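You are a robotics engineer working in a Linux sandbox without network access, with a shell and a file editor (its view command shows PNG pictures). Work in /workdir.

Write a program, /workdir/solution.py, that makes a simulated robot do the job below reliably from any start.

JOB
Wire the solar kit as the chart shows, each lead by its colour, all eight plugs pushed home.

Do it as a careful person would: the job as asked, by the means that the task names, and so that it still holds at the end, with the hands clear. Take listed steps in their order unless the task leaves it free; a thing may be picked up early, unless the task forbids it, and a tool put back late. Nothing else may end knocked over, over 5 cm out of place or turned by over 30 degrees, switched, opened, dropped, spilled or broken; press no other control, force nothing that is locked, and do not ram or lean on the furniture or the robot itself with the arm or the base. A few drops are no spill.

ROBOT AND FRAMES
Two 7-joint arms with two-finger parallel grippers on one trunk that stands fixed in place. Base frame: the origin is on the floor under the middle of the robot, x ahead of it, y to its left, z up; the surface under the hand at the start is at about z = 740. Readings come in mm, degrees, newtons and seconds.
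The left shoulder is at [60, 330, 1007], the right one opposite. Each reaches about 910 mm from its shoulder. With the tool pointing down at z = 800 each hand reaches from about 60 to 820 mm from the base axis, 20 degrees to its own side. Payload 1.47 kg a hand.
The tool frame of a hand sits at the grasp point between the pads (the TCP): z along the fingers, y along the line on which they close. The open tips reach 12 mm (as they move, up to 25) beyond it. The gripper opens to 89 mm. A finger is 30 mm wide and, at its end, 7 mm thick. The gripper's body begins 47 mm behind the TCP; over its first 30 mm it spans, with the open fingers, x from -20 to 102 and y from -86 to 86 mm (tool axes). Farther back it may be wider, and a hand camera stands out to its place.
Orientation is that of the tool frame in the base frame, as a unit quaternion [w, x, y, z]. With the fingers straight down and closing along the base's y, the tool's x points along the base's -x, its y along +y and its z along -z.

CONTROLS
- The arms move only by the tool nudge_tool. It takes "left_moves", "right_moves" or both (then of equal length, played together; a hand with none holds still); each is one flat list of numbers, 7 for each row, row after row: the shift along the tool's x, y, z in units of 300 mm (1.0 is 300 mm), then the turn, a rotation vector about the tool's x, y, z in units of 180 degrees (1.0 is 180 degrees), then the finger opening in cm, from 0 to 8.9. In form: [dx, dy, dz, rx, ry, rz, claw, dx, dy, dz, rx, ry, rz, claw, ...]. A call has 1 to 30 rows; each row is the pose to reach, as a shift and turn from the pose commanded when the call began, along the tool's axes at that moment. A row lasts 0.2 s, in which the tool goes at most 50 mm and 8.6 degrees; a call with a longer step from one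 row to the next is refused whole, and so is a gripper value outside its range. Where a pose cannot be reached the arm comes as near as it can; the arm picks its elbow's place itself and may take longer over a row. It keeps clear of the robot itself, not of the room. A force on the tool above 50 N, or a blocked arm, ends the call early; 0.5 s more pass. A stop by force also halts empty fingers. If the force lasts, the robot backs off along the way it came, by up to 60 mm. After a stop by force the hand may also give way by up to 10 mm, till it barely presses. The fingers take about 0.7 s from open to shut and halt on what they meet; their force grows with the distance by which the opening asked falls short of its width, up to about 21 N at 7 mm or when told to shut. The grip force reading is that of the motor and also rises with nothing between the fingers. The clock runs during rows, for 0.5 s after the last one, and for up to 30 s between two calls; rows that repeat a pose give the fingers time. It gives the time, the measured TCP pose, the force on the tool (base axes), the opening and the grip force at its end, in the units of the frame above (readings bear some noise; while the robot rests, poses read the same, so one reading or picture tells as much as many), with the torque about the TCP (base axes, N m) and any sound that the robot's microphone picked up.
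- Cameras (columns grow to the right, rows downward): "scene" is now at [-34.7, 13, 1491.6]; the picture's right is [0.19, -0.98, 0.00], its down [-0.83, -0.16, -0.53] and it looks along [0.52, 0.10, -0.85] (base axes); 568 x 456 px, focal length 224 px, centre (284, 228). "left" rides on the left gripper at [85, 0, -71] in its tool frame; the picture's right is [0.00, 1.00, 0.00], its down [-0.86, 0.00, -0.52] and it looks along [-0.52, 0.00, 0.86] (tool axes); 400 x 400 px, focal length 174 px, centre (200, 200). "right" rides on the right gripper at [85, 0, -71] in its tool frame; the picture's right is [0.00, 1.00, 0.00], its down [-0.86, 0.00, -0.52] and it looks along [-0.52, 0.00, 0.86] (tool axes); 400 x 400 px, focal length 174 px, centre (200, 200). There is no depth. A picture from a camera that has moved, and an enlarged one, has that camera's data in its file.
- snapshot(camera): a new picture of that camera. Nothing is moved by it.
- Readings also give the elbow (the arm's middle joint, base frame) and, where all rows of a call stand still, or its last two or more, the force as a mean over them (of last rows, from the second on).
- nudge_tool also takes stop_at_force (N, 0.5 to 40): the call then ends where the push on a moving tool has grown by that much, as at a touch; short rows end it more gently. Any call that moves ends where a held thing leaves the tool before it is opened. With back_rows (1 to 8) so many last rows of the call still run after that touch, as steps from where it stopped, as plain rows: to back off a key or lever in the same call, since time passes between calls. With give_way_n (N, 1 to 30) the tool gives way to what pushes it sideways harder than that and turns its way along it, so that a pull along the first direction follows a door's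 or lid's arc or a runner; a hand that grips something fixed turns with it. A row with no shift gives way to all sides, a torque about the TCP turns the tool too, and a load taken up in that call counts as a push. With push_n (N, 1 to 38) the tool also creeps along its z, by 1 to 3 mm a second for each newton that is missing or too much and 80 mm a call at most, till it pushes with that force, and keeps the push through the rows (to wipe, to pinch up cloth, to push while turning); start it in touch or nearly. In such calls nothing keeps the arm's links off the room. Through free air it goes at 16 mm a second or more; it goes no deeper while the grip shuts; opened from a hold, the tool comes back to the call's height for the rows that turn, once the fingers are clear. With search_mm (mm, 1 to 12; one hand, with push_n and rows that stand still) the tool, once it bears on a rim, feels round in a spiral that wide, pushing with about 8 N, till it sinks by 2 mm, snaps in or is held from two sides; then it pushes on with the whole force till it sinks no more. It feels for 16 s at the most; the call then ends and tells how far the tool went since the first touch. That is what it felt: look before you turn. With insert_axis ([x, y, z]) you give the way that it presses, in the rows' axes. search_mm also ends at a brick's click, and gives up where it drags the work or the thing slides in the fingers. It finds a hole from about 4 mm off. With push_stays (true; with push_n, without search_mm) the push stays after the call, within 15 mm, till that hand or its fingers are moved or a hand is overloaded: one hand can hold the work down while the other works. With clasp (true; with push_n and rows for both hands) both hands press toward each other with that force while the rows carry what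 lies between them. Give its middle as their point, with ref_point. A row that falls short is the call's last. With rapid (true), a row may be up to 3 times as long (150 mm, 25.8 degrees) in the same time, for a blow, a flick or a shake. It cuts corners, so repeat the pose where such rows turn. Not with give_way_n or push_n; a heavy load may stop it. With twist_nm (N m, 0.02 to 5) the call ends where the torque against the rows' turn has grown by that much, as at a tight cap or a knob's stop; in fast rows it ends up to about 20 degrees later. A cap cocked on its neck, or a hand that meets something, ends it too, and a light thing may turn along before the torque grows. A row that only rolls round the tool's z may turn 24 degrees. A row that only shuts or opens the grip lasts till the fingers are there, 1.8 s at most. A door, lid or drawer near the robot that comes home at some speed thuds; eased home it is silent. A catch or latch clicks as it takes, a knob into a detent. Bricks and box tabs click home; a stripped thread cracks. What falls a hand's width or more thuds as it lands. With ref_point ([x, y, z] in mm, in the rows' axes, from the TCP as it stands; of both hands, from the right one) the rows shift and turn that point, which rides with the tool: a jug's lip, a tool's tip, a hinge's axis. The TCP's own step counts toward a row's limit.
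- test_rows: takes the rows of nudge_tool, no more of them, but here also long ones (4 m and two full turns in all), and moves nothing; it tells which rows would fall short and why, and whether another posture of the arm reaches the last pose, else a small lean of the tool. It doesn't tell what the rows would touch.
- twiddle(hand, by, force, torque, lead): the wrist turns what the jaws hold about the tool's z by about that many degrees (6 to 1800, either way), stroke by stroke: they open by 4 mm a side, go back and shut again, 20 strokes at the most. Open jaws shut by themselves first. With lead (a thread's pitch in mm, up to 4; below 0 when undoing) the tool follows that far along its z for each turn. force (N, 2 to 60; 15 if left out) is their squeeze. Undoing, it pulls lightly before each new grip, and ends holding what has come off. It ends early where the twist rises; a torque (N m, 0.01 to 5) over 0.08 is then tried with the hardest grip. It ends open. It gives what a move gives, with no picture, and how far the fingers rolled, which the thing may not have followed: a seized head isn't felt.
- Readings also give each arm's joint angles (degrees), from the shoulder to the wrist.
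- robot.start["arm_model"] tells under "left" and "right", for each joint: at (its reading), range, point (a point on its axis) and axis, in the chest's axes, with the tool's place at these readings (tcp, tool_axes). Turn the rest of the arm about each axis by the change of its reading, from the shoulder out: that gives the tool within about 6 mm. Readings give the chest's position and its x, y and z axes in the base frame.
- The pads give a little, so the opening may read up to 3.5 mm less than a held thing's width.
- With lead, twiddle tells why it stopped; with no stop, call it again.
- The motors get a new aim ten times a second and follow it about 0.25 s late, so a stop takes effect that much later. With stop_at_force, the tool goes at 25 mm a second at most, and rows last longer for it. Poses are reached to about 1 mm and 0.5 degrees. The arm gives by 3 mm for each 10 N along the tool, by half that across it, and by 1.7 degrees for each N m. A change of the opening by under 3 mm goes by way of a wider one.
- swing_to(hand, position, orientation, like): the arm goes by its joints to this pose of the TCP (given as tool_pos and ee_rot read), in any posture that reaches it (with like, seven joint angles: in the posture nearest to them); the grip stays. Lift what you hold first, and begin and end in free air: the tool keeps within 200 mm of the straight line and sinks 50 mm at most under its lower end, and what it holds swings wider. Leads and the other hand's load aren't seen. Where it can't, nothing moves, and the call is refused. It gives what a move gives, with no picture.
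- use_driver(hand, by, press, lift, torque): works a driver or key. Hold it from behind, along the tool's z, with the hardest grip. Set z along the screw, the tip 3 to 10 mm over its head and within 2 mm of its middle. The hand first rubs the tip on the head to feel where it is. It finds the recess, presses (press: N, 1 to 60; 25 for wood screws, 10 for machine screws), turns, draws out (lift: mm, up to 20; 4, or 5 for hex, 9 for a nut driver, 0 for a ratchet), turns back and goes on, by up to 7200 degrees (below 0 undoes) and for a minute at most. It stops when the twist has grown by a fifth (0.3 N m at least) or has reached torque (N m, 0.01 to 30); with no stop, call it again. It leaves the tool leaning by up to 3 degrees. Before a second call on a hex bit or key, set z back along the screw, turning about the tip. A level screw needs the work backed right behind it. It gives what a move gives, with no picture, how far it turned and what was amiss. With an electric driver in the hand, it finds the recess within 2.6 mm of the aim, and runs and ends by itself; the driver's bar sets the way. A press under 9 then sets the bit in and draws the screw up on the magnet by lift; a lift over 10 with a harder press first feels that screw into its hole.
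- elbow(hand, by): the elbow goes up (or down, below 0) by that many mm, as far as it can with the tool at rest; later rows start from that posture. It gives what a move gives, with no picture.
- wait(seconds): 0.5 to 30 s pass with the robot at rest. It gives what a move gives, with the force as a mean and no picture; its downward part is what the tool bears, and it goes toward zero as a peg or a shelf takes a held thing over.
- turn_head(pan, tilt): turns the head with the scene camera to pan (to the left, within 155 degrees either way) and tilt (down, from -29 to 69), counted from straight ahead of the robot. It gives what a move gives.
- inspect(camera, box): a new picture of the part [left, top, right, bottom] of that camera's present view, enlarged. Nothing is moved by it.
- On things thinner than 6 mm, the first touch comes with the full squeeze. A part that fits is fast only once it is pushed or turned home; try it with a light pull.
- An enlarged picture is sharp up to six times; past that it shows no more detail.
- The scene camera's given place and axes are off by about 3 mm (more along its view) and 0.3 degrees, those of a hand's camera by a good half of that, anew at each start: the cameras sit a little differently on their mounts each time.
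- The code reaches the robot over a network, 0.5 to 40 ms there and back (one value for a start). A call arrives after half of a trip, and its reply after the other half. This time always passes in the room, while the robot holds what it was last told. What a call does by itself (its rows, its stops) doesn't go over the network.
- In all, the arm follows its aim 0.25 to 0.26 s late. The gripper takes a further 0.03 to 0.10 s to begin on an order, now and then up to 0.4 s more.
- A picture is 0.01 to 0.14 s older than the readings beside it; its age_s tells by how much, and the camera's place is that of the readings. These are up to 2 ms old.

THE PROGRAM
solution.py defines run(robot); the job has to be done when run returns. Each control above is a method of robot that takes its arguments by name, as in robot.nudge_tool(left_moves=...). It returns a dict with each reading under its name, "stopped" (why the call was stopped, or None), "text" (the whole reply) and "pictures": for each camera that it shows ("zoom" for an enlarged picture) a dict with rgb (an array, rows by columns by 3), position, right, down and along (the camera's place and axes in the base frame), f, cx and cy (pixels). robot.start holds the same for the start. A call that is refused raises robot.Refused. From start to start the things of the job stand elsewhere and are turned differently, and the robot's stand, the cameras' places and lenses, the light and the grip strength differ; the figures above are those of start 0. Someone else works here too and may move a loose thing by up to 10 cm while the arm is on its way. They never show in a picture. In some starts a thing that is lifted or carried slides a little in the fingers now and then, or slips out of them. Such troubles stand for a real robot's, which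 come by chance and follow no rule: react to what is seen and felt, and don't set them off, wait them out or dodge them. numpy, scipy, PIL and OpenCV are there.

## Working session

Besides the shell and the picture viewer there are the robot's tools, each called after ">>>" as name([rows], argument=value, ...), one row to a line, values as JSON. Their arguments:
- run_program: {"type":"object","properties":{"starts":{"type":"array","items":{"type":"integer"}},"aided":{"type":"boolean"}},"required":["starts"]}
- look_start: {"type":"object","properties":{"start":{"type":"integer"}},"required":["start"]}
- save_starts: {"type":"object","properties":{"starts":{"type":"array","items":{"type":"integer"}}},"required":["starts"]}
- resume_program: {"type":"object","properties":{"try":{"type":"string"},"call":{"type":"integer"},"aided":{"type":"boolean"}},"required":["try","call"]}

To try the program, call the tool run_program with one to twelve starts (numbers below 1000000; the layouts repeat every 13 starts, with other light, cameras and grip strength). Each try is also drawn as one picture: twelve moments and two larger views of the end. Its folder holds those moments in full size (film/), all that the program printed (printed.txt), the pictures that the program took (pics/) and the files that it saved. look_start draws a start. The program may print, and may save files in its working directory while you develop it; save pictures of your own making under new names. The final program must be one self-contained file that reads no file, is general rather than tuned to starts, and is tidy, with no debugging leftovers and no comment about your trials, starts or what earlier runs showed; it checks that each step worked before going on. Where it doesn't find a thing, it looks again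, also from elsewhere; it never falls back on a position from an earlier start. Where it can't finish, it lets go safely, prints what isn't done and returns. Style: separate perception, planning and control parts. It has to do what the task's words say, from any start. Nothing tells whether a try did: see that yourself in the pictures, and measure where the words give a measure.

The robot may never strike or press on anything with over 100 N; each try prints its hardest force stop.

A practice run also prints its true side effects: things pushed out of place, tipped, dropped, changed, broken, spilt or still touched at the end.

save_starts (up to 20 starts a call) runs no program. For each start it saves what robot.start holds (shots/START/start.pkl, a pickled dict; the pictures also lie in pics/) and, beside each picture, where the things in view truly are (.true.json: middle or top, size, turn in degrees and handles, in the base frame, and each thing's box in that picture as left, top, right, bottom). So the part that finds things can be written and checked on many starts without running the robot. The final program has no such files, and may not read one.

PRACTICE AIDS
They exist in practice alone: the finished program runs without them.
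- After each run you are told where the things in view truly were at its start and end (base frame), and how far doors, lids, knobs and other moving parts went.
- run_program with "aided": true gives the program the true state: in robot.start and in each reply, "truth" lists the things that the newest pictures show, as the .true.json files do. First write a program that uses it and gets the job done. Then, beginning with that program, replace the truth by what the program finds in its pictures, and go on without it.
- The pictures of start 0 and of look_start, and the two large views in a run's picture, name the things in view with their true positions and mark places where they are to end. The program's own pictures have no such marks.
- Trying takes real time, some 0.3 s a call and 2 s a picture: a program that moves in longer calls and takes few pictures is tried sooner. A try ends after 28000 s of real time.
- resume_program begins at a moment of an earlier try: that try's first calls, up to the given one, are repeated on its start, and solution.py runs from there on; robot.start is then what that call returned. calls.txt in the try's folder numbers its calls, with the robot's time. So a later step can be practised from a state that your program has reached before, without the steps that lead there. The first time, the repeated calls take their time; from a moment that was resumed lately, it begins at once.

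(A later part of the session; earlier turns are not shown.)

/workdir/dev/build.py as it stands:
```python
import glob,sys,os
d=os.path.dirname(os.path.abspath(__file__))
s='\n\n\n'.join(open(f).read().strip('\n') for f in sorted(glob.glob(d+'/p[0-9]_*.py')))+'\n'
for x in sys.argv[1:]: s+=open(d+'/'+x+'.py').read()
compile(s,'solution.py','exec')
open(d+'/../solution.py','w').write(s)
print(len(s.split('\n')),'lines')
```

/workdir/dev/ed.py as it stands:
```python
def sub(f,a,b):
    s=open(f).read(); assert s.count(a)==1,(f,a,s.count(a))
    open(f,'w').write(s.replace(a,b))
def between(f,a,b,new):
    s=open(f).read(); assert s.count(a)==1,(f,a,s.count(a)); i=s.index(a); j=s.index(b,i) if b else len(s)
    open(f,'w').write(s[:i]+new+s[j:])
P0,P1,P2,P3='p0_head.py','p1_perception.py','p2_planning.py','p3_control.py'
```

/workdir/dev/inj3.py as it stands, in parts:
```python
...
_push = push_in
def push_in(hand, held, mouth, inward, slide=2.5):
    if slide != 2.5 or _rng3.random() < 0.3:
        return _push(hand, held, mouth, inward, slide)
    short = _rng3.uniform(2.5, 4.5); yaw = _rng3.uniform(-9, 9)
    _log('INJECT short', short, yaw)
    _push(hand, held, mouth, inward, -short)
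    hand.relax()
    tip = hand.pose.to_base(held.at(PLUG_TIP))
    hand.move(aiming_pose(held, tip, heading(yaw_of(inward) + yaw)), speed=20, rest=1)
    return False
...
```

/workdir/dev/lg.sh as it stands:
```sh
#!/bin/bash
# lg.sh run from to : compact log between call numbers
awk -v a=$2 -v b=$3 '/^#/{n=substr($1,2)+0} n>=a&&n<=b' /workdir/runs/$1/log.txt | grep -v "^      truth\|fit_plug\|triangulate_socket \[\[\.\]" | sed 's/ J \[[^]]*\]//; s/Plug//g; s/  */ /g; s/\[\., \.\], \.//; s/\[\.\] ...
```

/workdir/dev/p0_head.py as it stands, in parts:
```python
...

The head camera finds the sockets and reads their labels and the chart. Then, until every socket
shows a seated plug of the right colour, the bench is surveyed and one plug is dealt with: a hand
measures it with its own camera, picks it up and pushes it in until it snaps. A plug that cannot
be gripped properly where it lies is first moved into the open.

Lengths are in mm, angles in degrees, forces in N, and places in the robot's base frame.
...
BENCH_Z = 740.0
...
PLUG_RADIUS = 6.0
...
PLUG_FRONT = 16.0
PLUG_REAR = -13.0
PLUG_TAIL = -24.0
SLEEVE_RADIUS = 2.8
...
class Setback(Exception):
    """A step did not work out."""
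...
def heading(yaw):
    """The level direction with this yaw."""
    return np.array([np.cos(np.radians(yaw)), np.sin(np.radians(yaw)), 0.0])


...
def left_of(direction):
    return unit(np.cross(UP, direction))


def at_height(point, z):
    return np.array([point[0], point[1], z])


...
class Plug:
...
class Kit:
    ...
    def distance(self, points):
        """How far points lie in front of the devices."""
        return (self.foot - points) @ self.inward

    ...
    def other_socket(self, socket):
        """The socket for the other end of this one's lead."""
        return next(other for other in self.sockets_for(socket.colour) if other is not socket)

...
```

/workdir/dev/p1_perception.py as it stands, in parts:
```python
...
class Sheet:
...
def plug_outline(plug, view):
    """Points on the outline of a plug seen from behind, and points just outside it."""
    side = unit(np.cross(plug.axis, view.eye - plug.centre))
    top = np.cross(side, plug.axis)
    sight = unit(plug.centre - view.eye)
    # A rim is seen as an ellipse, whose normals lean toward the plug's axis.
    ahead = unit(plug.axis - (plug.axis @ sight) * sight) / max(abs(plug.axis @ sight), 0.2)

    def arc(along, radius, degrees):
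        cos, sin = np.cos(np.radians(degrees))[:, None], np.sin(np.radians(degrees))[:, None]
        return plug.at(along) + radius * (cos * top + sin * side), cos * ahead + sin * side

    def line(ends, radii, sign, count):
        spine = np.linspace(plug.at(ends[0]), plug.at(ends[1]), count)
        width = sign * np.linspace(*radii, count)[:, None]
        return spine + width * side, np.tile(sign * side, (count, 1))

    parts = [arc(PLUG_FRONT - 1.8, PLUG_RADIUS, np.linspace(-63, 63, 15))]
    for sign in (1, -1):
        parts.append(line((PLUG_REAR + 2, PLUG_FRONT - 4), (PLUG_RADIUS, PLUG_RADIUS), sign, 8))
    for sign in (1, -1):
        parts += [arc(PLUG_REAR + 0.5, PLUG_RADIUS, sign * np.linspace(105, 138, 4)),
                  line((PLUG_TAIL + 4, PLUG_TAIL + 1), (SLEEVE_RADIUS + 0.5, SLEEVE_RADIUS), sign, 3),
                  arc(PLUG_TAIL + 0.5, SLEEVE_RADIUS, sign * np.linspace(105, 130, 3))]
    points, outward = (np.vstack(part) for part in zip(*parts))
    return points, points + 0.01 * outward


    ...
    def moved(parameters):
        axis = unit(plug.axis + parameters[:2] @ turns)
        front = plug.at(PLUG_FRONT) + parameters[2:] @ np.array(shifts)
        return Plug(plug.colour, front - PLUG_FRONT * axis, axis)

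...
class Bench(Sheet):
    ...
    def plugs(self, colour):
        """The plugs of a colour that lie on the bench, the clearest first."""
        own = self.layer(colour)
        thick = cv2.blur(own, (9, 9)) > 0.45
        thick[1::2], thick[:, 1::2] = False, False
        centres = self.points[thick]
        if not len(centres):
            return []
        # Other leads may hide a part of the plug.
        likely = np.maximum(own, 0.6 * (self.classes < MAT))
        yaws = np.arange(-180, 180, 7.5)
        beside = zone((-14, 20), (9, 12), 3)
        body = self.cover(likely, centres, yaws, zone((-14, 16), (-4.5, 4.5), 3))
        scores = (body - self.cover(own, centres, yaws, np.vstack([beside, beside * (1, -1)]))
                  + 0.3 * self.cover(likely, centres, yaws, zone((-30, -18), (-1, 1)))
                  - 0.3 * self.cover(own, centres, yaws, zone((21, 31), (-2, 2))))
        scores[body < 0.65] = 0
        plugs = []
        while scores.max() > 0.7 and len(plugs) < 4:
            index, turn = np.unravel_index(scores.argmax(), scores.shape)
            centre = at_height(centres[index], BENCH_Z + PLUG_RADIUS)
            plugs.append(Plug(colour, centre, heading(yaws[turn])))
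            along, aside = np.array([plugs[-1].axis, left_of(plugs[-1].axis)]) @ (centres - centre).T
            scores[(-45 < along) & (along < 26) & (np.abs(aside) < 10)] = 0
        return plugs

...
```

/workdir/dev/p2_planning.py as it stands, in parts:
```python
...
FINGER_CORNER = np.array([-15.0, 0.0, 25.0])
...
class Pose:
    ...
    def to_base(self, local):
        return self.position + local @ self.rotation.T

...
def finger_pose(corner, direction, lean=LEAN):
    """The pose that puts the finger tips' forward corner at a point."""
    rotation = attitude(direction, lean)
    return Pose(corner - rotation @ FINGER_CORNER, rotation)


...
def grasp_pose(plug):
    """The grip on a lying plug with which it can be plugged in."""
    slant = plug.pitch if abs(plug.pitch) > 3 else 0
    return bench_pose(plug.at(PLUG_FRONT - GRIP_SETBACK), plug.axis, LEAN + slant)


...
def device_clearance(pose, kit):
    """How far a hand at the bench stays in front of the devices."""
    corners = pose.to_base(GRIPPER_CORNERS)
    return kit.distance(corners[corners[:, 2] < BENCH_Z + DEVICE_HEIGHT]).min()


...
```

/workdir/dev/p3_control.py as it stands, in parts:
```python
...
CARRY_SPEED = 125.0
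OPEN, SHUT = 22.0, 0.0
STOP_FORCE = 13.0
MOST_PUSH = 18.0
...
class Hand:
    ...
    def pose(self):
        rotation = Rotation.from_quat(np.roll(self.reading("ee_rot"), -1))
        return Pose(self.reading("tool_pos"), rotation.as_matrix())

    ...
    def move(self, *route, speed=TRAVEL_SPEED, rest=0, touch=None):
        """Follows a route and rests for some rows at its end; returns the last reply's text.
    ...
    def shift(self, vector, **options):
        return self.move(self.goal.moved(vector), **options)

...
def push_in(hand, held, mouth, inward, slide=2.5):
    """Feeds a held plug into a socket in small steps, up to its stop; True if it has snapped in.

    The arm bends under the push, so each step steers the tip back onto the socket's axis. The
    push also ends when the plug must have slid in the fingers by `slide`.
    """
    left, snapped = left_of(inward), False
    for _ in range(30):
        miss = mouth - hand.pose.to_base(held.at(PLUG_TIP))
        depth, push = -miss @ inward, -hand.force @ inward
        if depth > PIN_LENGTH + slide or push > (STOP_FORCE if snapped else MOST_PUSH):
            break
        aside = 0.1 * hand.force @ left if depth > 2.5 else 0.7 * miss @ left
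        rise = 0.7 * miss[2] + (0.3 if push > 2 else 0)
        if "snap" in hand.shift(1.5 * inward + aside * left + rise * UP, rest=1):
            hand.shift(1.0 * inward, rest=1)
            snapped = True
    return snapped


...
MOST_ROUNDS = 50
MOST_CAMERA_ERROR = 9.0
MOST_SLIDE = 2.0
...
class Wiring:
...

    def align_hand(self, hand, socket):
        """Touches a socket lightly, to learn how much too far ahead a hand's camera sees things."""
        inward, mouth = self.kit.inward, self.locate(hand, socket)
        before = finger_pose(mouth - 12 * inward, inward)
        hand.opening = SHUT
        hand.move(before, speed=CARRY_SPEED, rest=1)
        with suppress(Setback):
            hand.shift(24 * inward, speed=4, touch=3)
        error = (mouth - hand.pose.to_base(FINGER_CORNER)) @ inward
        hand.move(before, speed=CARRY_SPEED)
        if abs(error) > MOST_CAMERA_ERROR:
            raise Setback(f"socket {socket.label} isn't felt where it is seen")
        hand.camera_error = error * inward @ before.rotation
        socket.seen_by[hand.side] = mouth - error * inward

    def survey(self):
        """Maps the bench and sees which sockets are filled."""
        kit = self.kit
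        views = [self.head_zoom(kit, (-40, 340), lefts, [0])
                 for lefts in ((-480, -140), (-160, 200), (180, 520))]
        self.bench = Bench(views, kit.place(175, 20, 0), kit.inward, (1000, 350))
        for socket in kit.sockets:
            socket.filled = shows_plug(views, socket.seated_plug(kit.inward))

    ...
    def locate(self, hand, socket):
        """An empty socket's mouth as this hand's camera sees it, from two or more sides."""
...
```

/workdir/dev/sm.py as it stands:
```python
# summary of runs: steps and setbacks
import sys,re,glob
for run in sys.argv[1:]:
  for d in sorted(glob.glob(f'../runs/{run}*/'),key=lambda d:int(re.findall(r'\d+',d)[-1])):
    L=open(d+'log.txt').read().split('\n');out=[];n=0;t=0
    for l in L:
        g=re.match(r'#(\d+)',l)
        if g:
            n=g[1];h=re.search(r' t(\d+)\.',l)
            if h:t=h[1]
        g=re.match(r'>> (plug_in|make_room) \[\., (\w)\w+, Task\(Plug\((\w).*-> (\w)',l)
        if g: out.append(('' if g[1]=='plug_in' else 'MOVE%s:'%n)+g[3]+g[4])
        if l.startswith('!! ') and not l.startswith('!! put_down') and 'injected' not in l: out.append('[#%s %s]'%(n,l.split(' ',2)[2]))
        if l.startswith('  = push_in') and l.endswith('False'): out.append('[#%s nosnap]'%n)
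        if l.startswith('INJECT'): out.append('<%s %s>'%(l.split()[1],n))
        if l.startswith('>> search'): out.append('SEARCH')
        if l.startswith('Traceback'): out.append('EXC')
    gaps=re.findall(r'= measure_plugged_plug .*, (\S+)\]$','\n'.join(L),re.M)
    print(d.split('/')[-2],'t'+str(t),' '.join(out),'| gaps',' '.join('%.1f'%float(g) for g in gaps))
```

```bash
cd /workdir/dev; python sm.py 020; ./lg.sh 020_start635967 35 72 170 | grep -v "test"
```

```text
020_start29 t602 bC wB MOVE106:b2 b2 w1 <short 178> [#189 nosnap] rS rP <short 280> [#288 nosnap] o3 <short 342> [#350 nosnap] oA [#440 nosnap] [#462 nosnap] [#488 nosnap] [#509 nosnap] | gaps 2.0 -0.4 5.9 0.3 4.5 -0.4 0.2 -0.1 -0.1 -0.3 -0.2 -0.5 -0.3 -0.4 -0.0 -0.0 -0.3 -0.3
020_start34 t647 o3 oA bC <short 123> [#130 nosnap] b2 <short 181> [#189 nosnap] rP <short 242> [#248 nosnap] MOVE282:rS [#290 the fingers closed to 2.6 mm] rS [#312 the red plug has slid in the fingers] rS MOVE356:wB [#364 the fingers closed to 0.3 mm] MOVE370:wB wB w1 <short 433> [#441 nosnap] [#494 nosnap] [#520 nosnap] [#540 nosnap] | gaps 5.7 -0.2 5.3 -0.2 5.4 0.1 4.6 -0.1 0.4 0.2 0.8 -0.0 -0.4 -0.3 -0.0 0.3 0.0 0.2
020_start35 t960 b2 <short 46> [#52 nosnap] bC <short 104> [#114 nosnap] o3 oA <short 204> [#210 nosnap] [#223 the plug in socket A isn't seen clearly] [#223 the plug in socket A isn't seen clearly] wB <short 244> [#250 nosnap] w1 <short 297> [#305 nosnap] rS rP <short 398> [#407 nosnap] MOVE439:oA [#449 the right hand stopped: the force on the tool changed by as much as was asked] MOVE455:w1 [#465 the left hand stopped: the force on the tool changed by as much as was asked] w1 <short 487> [#496 nosnap] MOVE530:oA [#540 the left hand stopped: the force on the tool changed by as much as was asked] oA <short 559>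 [#565 nosnap] [#573 the orange plug missed socket A] oA <short 598> [#607 nosnap] [#615 the orange plug missed socket A] oA <short 640> [#649 nosnap] [#657 the orange plug missed socket A] MOVE664:oA oA <short 699> [#739 nosnap] [#757 nosnap] [#777 nosnap] [#803 nosnap] [#822 nosnap] | gaps 7.1 0.6 1.7 -0.3 4.8 -0.0 8.6 0.7 2.2 0.1 3.4 -0.3 0.1 0.4 -0.0 -0.0 -0.1 -0.3 0.5 -0.1 -0.3 2.7 -0.0 -0.2 -0.0
020_start635967 t609 rP <short 44> [#52 nosnap] rS <short 102> [#110 nosnap] b2 <short 162> [#172 nosnap] [#199 nosnap] o3 <short 227> [#235 nosnap] bC oA wB <short 358> [#365 nosnap] MOVE399:w1 w1 <short 429> [#438 nosnap] [#489 nosnap] [#517 nosnap] [#537 nosnap] | gaps 5.2 0.2 5.5 -0.1 1.4 0.0 4.8 -0.2 6.0 0.3 4.1 -0.1 0.3 -0.1 0.3 -0.1 -0.1 -0.1 0.7 0.6 -0.1 -0.2
#35 inspect left
 = measure_lying_plug [(red [571.3 242.3 746. ] yaw 7.5 pitch 0.0), [., .]] -> (red [571.4 242.7 743.7] yaw 7.1 pitch -0.3)
#36 nudge l t45.4 n1 [560. 241.8 771. ] F [ 0.2 -0.2 0.3] w 22.0 0.0 
#37 nudge l t46.3 n2 [561.3 241.2 768.8] F [0.8 0.4 0.1] w 22.0 0.2 
#38 nudge l t47.6 n2 [561.3 241.2 768.9] F [ 0.4 -0.3 -0.2] w 12.0 27.3 
#39 nudge l t55.4 n11 [580.4 327.1 812.7] F [ 1.1 -0.2 0.2] w 12.0 28.6 
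#40 inspect left
 = measure_held_plug [(red [590.6 327.4 787.5] yaw -0.0 pitch -0.2), .] -> (red [590.6 325.5 787.6] yaw -0.9 pitch -0.3)
#41 nudge l t56.8 n4 [599.3 328.6 803. ] F [-0.2 0.6 0. ] w 12.0 28.2 
#42 nudge l t57.7 n2 [599.9 329.7 805.2] F [-0.2 -0.4 -0.4] w 12.0 27.6 
#43 nudge l t58.6 n2 [599.8 330.7 804. ] F [ 0. -0.5 0.9] w 12.0 28.0 
#44 nudge l t59.5 n2 [601.1 330. 805. ] F [ 0.2 0.1 -0.1] w 12.0 28.1 
INJECT short 3.048574648862501 -8.076213640155524
#45 nudge l t60.4 n2 [602.7 330.5 803.9] F [ 0.2 -0.6 -0.5] w 12.0 27.8 
#46 nudge l t61.3 n2 [604.1 331. 804.6] F [-1.5 0.4 0.7] w 12.0 27.6 
#47 nudge l t62.2 n2 [605.4 330.9 804.6] F [-1.5 2. 1.6] w 12.0 27.5 
#48 nudge l t63.1 n2 [606.1 330.9 804.8] F [-3.6 1. -0.2] w 12.0 28.1 
#49 nudge l t64.0 n2 [606.3 330.9 804.8] F [-6. 1.8 -0.1] w 12.0 28.0 
#50 nudge l t65.0 n2 [607.2 330.8 804.9] F [-5.4 1.6 -1.3] w 12.0 27.8 
#51 nudge l t65.8 n2 [608. 330.8 804.8] F [-7.7 1.5 0.1] w 12.0 28.0 
#52 nudge l t66.8 n2 [608.8 330.8 805. ] F [-9. 1.5 1.1] w 12.0 27.6 
 = push_in [left, (red [-2.9 -1.5 27. ] yaw -179.4 pitch 16.3), [637.6 328.5 779.7], [ 1. -0. 0.], -3.049] -> False
#53 nudge l t68.1 n4 [608.8 330.8 804.8] F [0.1 2.5 1.4] w 12.0 27.9 
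#54 nudge l t69.2 n3 [608.5 335. 804.1] F [1.1 3.2 1.4] w 12.0 28.2 
#55 nudge l t70.1 n2 [608.5 334.9 804. ] F [2.9 2.7 1.1] w 12.0 27.8 
#56 nudge l t71.2 n3 [608.4 335.2 803.8] F [ 2.8 -0.6 0.2] w 12.0 28.2 
#57 nudge l t72.3 n3 [608.1 334.3 803.5] F [2.5 6.5 0.7] w 12.0 27.9 
#58 nudge l t73.4 n3 [608.1 334.6 803.5] F [4.5 3.3 0.2] w 12.0 28.1 
 = pin_is_caught [left, [ 1. -0. 0.]] -> True
#59 nudge l t74.9 n2 [608. 334.6 803.5] F [-0.3 -1.3 -0.1] w 21.4 0.1 
>> secure [., left, Socket(PANEL [638.4 331.4 778.4] {'left': array([637.6, 328.5, 779.7])})]
#60 nudge l t76.6 n6 [580.7 330.1 835.3] F [ 0.2 0.7 -0.3] w 21.4 0.0 
#61 inspect left
 = measure_plugged_plug [(red [621.6 328.5 779.7] yaw -0.0 pitch 0.0), .] -> [(red [618. 330.6 779.3] yaw -5.3 pitch 0.0), 5.175]
#62 nudge l t77.7 n2 [583. 334.1 805.4] F [ 0.3 -0.4 0.4] w 21.4 0.1 
#63 nudge l t78.8 n1 [582.4 335.3 790.3] F [ 0.1 1.2 -0.5] w 21.4 0.1 
#64 nudge l t79.7 n2 [583.3 335.9 789.2] F [ 0.2 0.7 -0.3] w 21.4 0.0 
#65 nudge l t80.6 n2 [583.5 334.9 788. ] F [-0.2 0.2 -0.2] w 21.4 0.1 
#66 nudge l t81.7 n2 [583.5 334.6 788.1] F [ 0.3 -1. 0.3] w 6.7 27.4 
#67 nudge l t82.6 n2 [583. 329.4 786.2] F [2.5 0.7 0.9] w 6.7 27.1 
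#68 nudge l t83.5 n2 [583.1 328.5 786.4] F [-0.5 1.5 0.1] w 6.7 27.3 
#69 nudge l t84.4 n2 [582.7 327.9 786.4] F [-4.2 1.7 0.9] w 6.7 27.4 
#70 nudge l t85.3 n2 [583. 328. 787.1] F [-5. 1.7 -0.3] w 6.7 27.6 
#71 nudge l t86.2 n2 [583.1 328.1 787.3] F [-8.7 1.1 -0.6] w 6.7 26.9 
#72 nudge l t87.1 n2 [583.5 328.1 788.3] F [-10.4 0.9 -1.4] w 6.7 27.1 
```

```bash
cd /workdir/dev; python build.py; cat > lint.py <<'E'
import ast,re,collections
src=open('../solution.py').read();t=ast.parse(src)
words=collections.Counter(re.findall(r'[A-Za-z_]\w*',src))
for n in ast.walk(t):
    names=[]
    if isinstance(n,(ast.FunctionDef,ast.ClassDef)): names=[n.name]
    elif isinstance(n,(ast.Import,ast.ImportFrom)): names=[a.asname or a.name for a in n.names]
    elif isinstance(n,ast.Name) and isinstance(n.ctx,ast.Store): names=[n.id]
    elif isinstance(n,ast.Attribute) and isinstance(n.ctx,ast.Store): names=[n.attr]
    for x in names:
        if words[x]<2: print('unused',x,n.lineno)
for f in ast.walk(t):
    if isinstance(f,ast.FunctionDef):
        loads={n.id for n in ast.walk(f) if isinstance(n,ast.Name) and isinstance(n.ctx,ast.Load)}
        st={n.id for n in ast.walk(f) if isinstance(n,ast.Name) and isinstance(n.ctx,ast.Store)}|{a.arg for a in f.args.args}
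        for x in st-loads-{'_','self'}: print('local unused',f.name,x)
for i,l in enumerate(src.split('\n'),1):
    if len(l)>100 or l!=l.rstrip(): print(i,len(l),l)
print(re.findall(r'.*(?:start \d|trial|debug|try \d|run 0).*',src))
E
python lint.py
```

```text
1626 lines
136 102         return np.sign((socket.position - self.other_socket(socket).position) @ self.left) * self.left
489 102                   line((PLUG_TAIL + 4, PLUG_TAIL + 1), (SLEEVE_RADIUS + 0.5, SLEEVE_RADIUS), sign, 3),
675 101             along, aside = np.array([plugs[-1].axis, left_of(plugs[-1].axis)]) @ (centres - centre).T
960 104         return 2.0 * (device_clearance(grasp_pose(plug), kit) < 15) + 0.3 * (1 - plug.axis @ kit.inward)
1454 101         clear = hand.goal.moved(min(0, self.kit.distance(hand.goal.position) - 75) * self.kit.inward)
[]
```

```bash
cd /workdir/dev; cat > e6.py <<'E'
from ed import *
sub(P0,'''        return np.sign((socket.position - self.other_socket(socket).position) @ self.left) * self.left
''','''        span = socket.position - self.other_socket(socket).position
        return np.sign(span @ self.left) * self.left
''')
sub(P0,'''The head camera finds the sockets and reads their labels and the chart. Then, until every socket
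shows a seated plug of the right colour, the bench is surveyed and one plug is dealt with: a hand
measures it with its own camera, picks it up and pushes it in until it snaps. A plug that cannot
be gripped properly where it lies is first moved into the open.
''','''The head camera finds the sockets and reads their labels and the chart, and each hand touches a
socket to align its camera. Then, until every socket shows a seated plug of the right colour, the
bench is surveyed and one plug is dealt with: a hand measures it with its own camera, picks it up
and pushes it in until it snaps. A plug that cannot be gripped properly where it lies is first
moved into the open. At the end every plug's depth is measured, and a short one is pushed again.
''')
sub(P1,'''    for sign in (1, -1):
        parts.append(line((PLUG_REAR + 2, PLUG_FRONT - 4), (PLUG_RADIUS, PLUG_RADIUS), sign, 8))
    for sign in (1, -1):
        parts += [arc(PLUG_REAR + 0.5, PLUG_RADIUS, sign * np.linspace(105, 138, 4)),
                  line((PLUG_TAIL + 4, PLUG_TAIL + 1), (SLEEVE_RADIUS + 0.5, SLEEVE_RADIUS), sign, 3),
''','''    for sign in (1, -1):
        parts.append(line((PLUG_REAR + 2, PLUG_FRONT - 4), (PLUG_RADIUS, PLUG_RADIUS), sign, 8))
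    taper = (SLEEVE_RADIUS + 0.5, SLEEVE_RADIUS)
    for sign in (1, -1):
        parts += [arc(PLUG_REAR + 0.5, PLUG_RADIUS, sign * np.linspace(105, 138, 4)),
                  line((PLUG_TAIL + 4, PLUG_TAIL + 1), taper, sign, 3),
''')
sub(P1,'''            centre = at_height(centres[index], BENCH_Z + PLUG_RADIUS)
            plugs.append(Plug(colour, centre, heading(yaws[turn])))
            along, aside = np.array([plugs[-1].axis, left_of(plugs[-1].axis)]) @ (centres - centre).T
''','''            centre, axis = at_height(centres[index], BENCH_Z + PLUG_RADIUS), heading(yaws[turn])
            plugs.append(Plug(colour, centre, axis))
            along, aside = np.array([axis, left_of(axis)]) @ (centres - centre).T
''')
sub(P2,'''        return 2.0 * (device_clearance(grasp_pose(plug), kit) < 15) + 0.3 * (1 - plug.axis @ kit.inward)
''','''        is_cramped = device_clearance(grasp_pose(plug), kit) < 15
        return 2.0 * is_cramped + 0.3 * (1 - plug.axis @ kit.inward)
''')
sub(P3,'''        clear = hand.goal.moved(min(0, self.kit.distance(hand.goal.position) - 75) * self.kit.inward)
''','''        retreat = max(0, 75 - self.kit.distance(hand.goal.position))
        clear = hand.goal.moved(-retreat * self.kit.inward)
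''')
between(P3,'    def align_hand(','    def survey(self):','''    def align_hand(self, hand, socket):
        """Touches a socket lightly, to learn how much too far ahead a hand's camera sees things."""
        inward, mouth = self.kit.inward, self.locate(hand, socket)
        before = finger_pose(mouth - MOST_CAMERA_ERROR * inward, inward)
        hand.opening = SHUT
        hand.move(before, speed=CARRY_SPEED, rest=1)
        error = (mouth - feel_ahead(hand, inward, 2.5 * MOST_CAMERA_ERROR)) @ inward * inward
        hand.camera_error, socket.seen_by[hand.side] = error @ before.rotation, mouth - error
        hand.move(before, speed=CARRY_SPEED)

''')
sub(P3,'MOST_CAMERA_ERROR = 9.0','MOST_CAMERA_ERROR = 10.0')
sub(P3,'def push_in(hand, held,','''def feel_ahead(hand, direction, reach):
    """Creeps on until the fingers touch something; returns where their forward corner is then."""
    for _ in range(int(reach / FEED_STEP)):
        hand.shift(FEED_STEP * direction, rest=2)
        if -hand.force @ direction > 3:
            return hand.pose.to_base(FINGER_CORNER)
    raise Setback(f"the {hand.side} hand feels nothing ahead")


def push_in(hand, held,''')
sub(P3,'hand.shift(1.5 * inward + aside','hand.shift(FEED_STEP * inward + aside')
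sub(P3,'OPEN, SHUT = 22.0, 0.0\n','FEED_STEP = 1.5\nOPEN, SHUT = 22.0, 0.0\n')
E
python e6.py; python build.py; python lint.py; python build.py dbg; python -c "import random; random.seed(7); print([13*random.randrange(10,70000)+k for k in range(13)])"
```

```text
1636 lines
[]
1703 lines
[551915, 257167, 672882, 82397, 123556, 160516, 623239, 98963, 864768, 365959, 64022, 146586, 739036]
```

```bash
cd /workdir/dev; ls; python build.py dbg; wc -l ../solution.py; grep -n "feel_ahead" p*.py
```

```text
build.py
cache.py
cmp.py
dbg.py
e1.py
e2.py
e3.py
e4.py
e5.py
e6.py
ed.py
exp1.py
heads.py
inj.py
inj2.py
inj3.py
inj4.py
lg.sh
lib.py
lint.py
mod.py
moves.py
old
only_cal.py
p0_head.py
p1_perception.py
p2_planning.py
p3_control.py
seated.pkl
sh2.py
show.py
sm.py
t1.py
t10.py
t11.py
t12.py
t13.py
t14.py
t15.py
t16.py
t17.py
t18.py
t19.py
t2.py
t20.py
t21.py
t22.py
t23.py
t24.py
t25.py
t26.py
t27.py
t3.py
t4.py
t5.py
t6.py
t7.py
t8.py
t9.py
util.py
1703 lines
1702 ../solution.py
p3_control.py:181:def feel_ahead(hand, direction, reach):
p3_control.py:291:        error = (mouth - feel_ahead(hand, inward, 2.5 * MOST_CAMERA_ERROR)) @ inward * inward
```

```bash
cd /workdir/dev; sed -n 150,330p p3_control.py
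```

```text
    def set_fingers(self, opening):
        self.opening = opening
        self.move(self.goal, rest=1)

    def grip(self, least, most):
        self.set_fingers(SHUT)
        if not least < self.width < most:
            raise Setback(f"the fingers closed to {self.width:.1f} mm")

    def relax(self):
        """Lets go of the force that the arm is bent by."""
        self.move(self.pose, speed=15, rest=1)

    def park(self):
        """Goes up and aside, out of the head camera's way, into the same posture each time."""
        if self.parked:
            return
        place = Pose(np.array(PARK_PLACES[self.side]), attitude(heading(0), 0))
        if self.park_joints is not None:
            self.opening = OPEN
            rise = np.clip(BENCH_Z + 130 - self.goal.position[2], 0, None)
            with suppress(Setback):
                self.move(self.goal.moved(rise * UP - 0.2 * rise * heading(0)), place)
        if (self.park_joints is None
                or np.abs(self.reading("joint angles") - self.park_joints).max() > 10):
            self.rig.call("swing_to", hand=self.side, position=place.position.tolist(),
                          orientation=[0, 0, 1, 0], like=PARK_POSTURE)
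            self.goal, self.park_joints = self.pose, self.reading("joint angles")
        self.parked = True


def feel_ahead(hand, direction, reach):
    """Creeps on until the fingers touch something; returns where their forward corner is then."""
    for _ in range(int(reach / FEED_STEP)):
        hand.shift(FEED_STEP * direction, rest=2)
        if -hand.force @ direction > 3:
            return hand.pose.to_base(FINGER_CORNER)
    raise Setback(f"the {hand.side} hand feels nothing ahead")


def push_in(hand, held, mouth, inward, slide=2.5):
    """Feeds a held plug into a socket in small steps, up to its stop; True if it has snapped in.

    The arm bends under the push, so each step steers the tip back onto the socket's axis. The
    push also ends when the plug must have slid in the fingers by `slide`.
    """
    left, snapped = left_of(inward), False
    for _ in range(30):
        miss = mouth - hand.pose.to_base(held.at(PLUG_TIP))
        depth, push = -miss @ inward, -hand.force @ inward
        if depth > PIN_LENGTH + slide or push > (STOP_FORCE if snapped else MOST_PUSH):
            break
        aside = 0.1 * hand.force @ left if depth > 2.5 else 0.7 * miss @ left
        rise = 0.7 * miss[2] + (0.3 if push > 2 else 0)
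        if "snap" in hand.shift(FEED_STEP * inward + aside * left + rise * UP, rest=1):
            hand.shift(1.0 * inward, rest=1)
            snapped = True
    return snapped


def pin_is_caught(hand, inward):
    """Whether the held plug's pin keeps the hand from swaying sideways."""
    left, places = left_of(inward), []
    for step in (3, -6, 3):
        hand.shift(step * left, rest=2)
        places.append(hand.pose.position @ left)
    return places[0] - places[1] < 3


# ======================================================================================
# The job
# ======================================================================================

HEAD_AIMS = ((7, 50), (7, 42), (0, 57), (30, 48), (-20, 48), (60, 45), (-50, 45))
MOST_ROUNDS = 50
MOST_CAMERA_ERROR = 10.0
MOST_SLIDE = 2.0
GOOD_GAP, MOST_GAP = 0.5, 1.4


class Wiring:
    """The steps of the job, and what is known about the kit."""

    def __init__(self, robot):
        self.rig = Rig(robot)
        self.hands = {side: Hand(self.rig, side) for side in SIDES}
        self.head = self.kit = self.bench = None
        self.head_error = np.zeros(3)
        self.close_sightings, self.phantoms = [], []
        self.tried, self.pinched, self.shifted = [], [], Counter()

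    def park(self, but=None):
        for hand in self.hands.values():
            if hand is not but:
                hand.park()

    # ---- Looking ----

    def head_zoom(self, kit, distances, lefts, heights):
        corners = [kit.place(*corner) for corner in product(distances, lefts, heights)]
        return self.rig.zoom("scene", self.head, corners, self.head_error)

    def study_kit(self):
        """Finds the sockets and gives each the colour that the chart asks for."""
        for (pan, tilt), extra in product(HEAD_AIMS, (0, 80)):
            self.rig.call("turn_head", pan=pan, tilt=tilt)
            self.head = self.rig.snapshot("scene")
            kit = find_kit(self.head)
            if kit is None:
                continue
            views = [self.head_zoom(kit, [0], lefts, (0, 110))
                     for lefts in ((-120, 300 + extra), (-370 - extra, 40))]
            kit = find_kit(views[0]) or kit
            kit.sockets = find_sockets(views, kit)
            chart = self.head_zoom(kit, [-170], (-330 - extra, 170 + extra), (110, 430))
            colours = read_chart(chart, kit)
            if kit.sockets and colours:
                for socket in kit.sockets:
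                    socket.colour = colours[socket.label]
                self.kit = kit
                return
        raise Setback("the sockets and the chart weren't found")

    def align_cameras(self):
        """Makes the hands' cameras agree with touch, and the head camera with them."""
        sockets = self.kit.sockets
        for hand in self.hands.values():
            for socket in sockets[2:5]:
                if self.use(hand, self.align_hand, socket):
                    break
        errors = [socket.position - seen for socket in sockets for seen in socket.seen_by.values()]
        if errors:
            self.head_error = at_height(np.mean(errors, axis=0), 0)
            self.kit.shift(-self.head_error)

    def align_hand(self, hand, socket):
        """Touches a socket lightly, to learn how much too far ahead a hand's camera sees things."""
        inward, mouth = self.kit.inward, self.locate(hand, socket)
        before = finger_pose(mouth - MOST_CAMERA_ERROR * inward, inward)
        hand.opening = SHUT
        hand.move(before, speed=CARRY_SPEED, rest=1)
        error = (mouth - feel_ahead(hand, inward, 2.5 * MOST_CAMERA_ERROR)) @ inward * inward
        hand.camera_error, socket.seen_by[hand.side] = error @ before.rotation, mouth - error
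        hand.move(before, speed=CARRY_SPEED)

    def survey(self):
        """Maps the bench and sees which sockets are filled."""
        kit = self.kit
        views = [self.head_zoom(kit, (-40, 340), lefts, [0])
                 for lefts in ((-480, -140), (-160, 200), (180, 520))]
        self.bench = Bench(views, kit.place(175, 20, 0), kit.inward, (1000, 350))
        for socket in kit.sockets:
            socket.filled = shows_plug(views, socket.seated_plug(kit.inward))

    def tasks(self):
        """The tasks on the mapped bench, corrected by what the hands have seen from nearby."""
        plugs = [plug for colour in COLOURS for plug in self.bench.plugs(colour)
                 if not any(plug.is_near(phantom, 10) for phantom in self.phantoms)]
        for plug, sighting in product(plugs, self.close_sightings):
            if plug.is_near(sighting, 15) and plug.axis @ sighting.axis < -0.9:
                plug.axis = -plug.axis
        return open_tasks(plugs, self.kit)

    def search(self):
        """Looks for lying plugs with the hands' cameras; returns the tasks first found."""
        kit, self.phantoms = self.kit, []
        for left, distance in product((0, 200, -220, 350, -400), (200, 290)):
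            middle = kit.place(distance - 50, left, 0)
            hand = self.hands[hands_for(middle, kit)[0]]
            pose = finger_pose(middle + 190 * UP, kit.inward, lean=LEAN + 10)
            if hand.can_follow([pose]):
                hand.move(pose, rest=STEADYING_ROWS)
                self.bench = Bench([hand.look(middle, 190)], middle, kit.inward, (400, 300))
                hand.park()
                tasks = self.tasks()
                if tasks:
                    return tasks
        return []

    def locate(self, hand, socket):
        """An empty socket's mouth as this hand's camera sees it, from two or more sides."""
```

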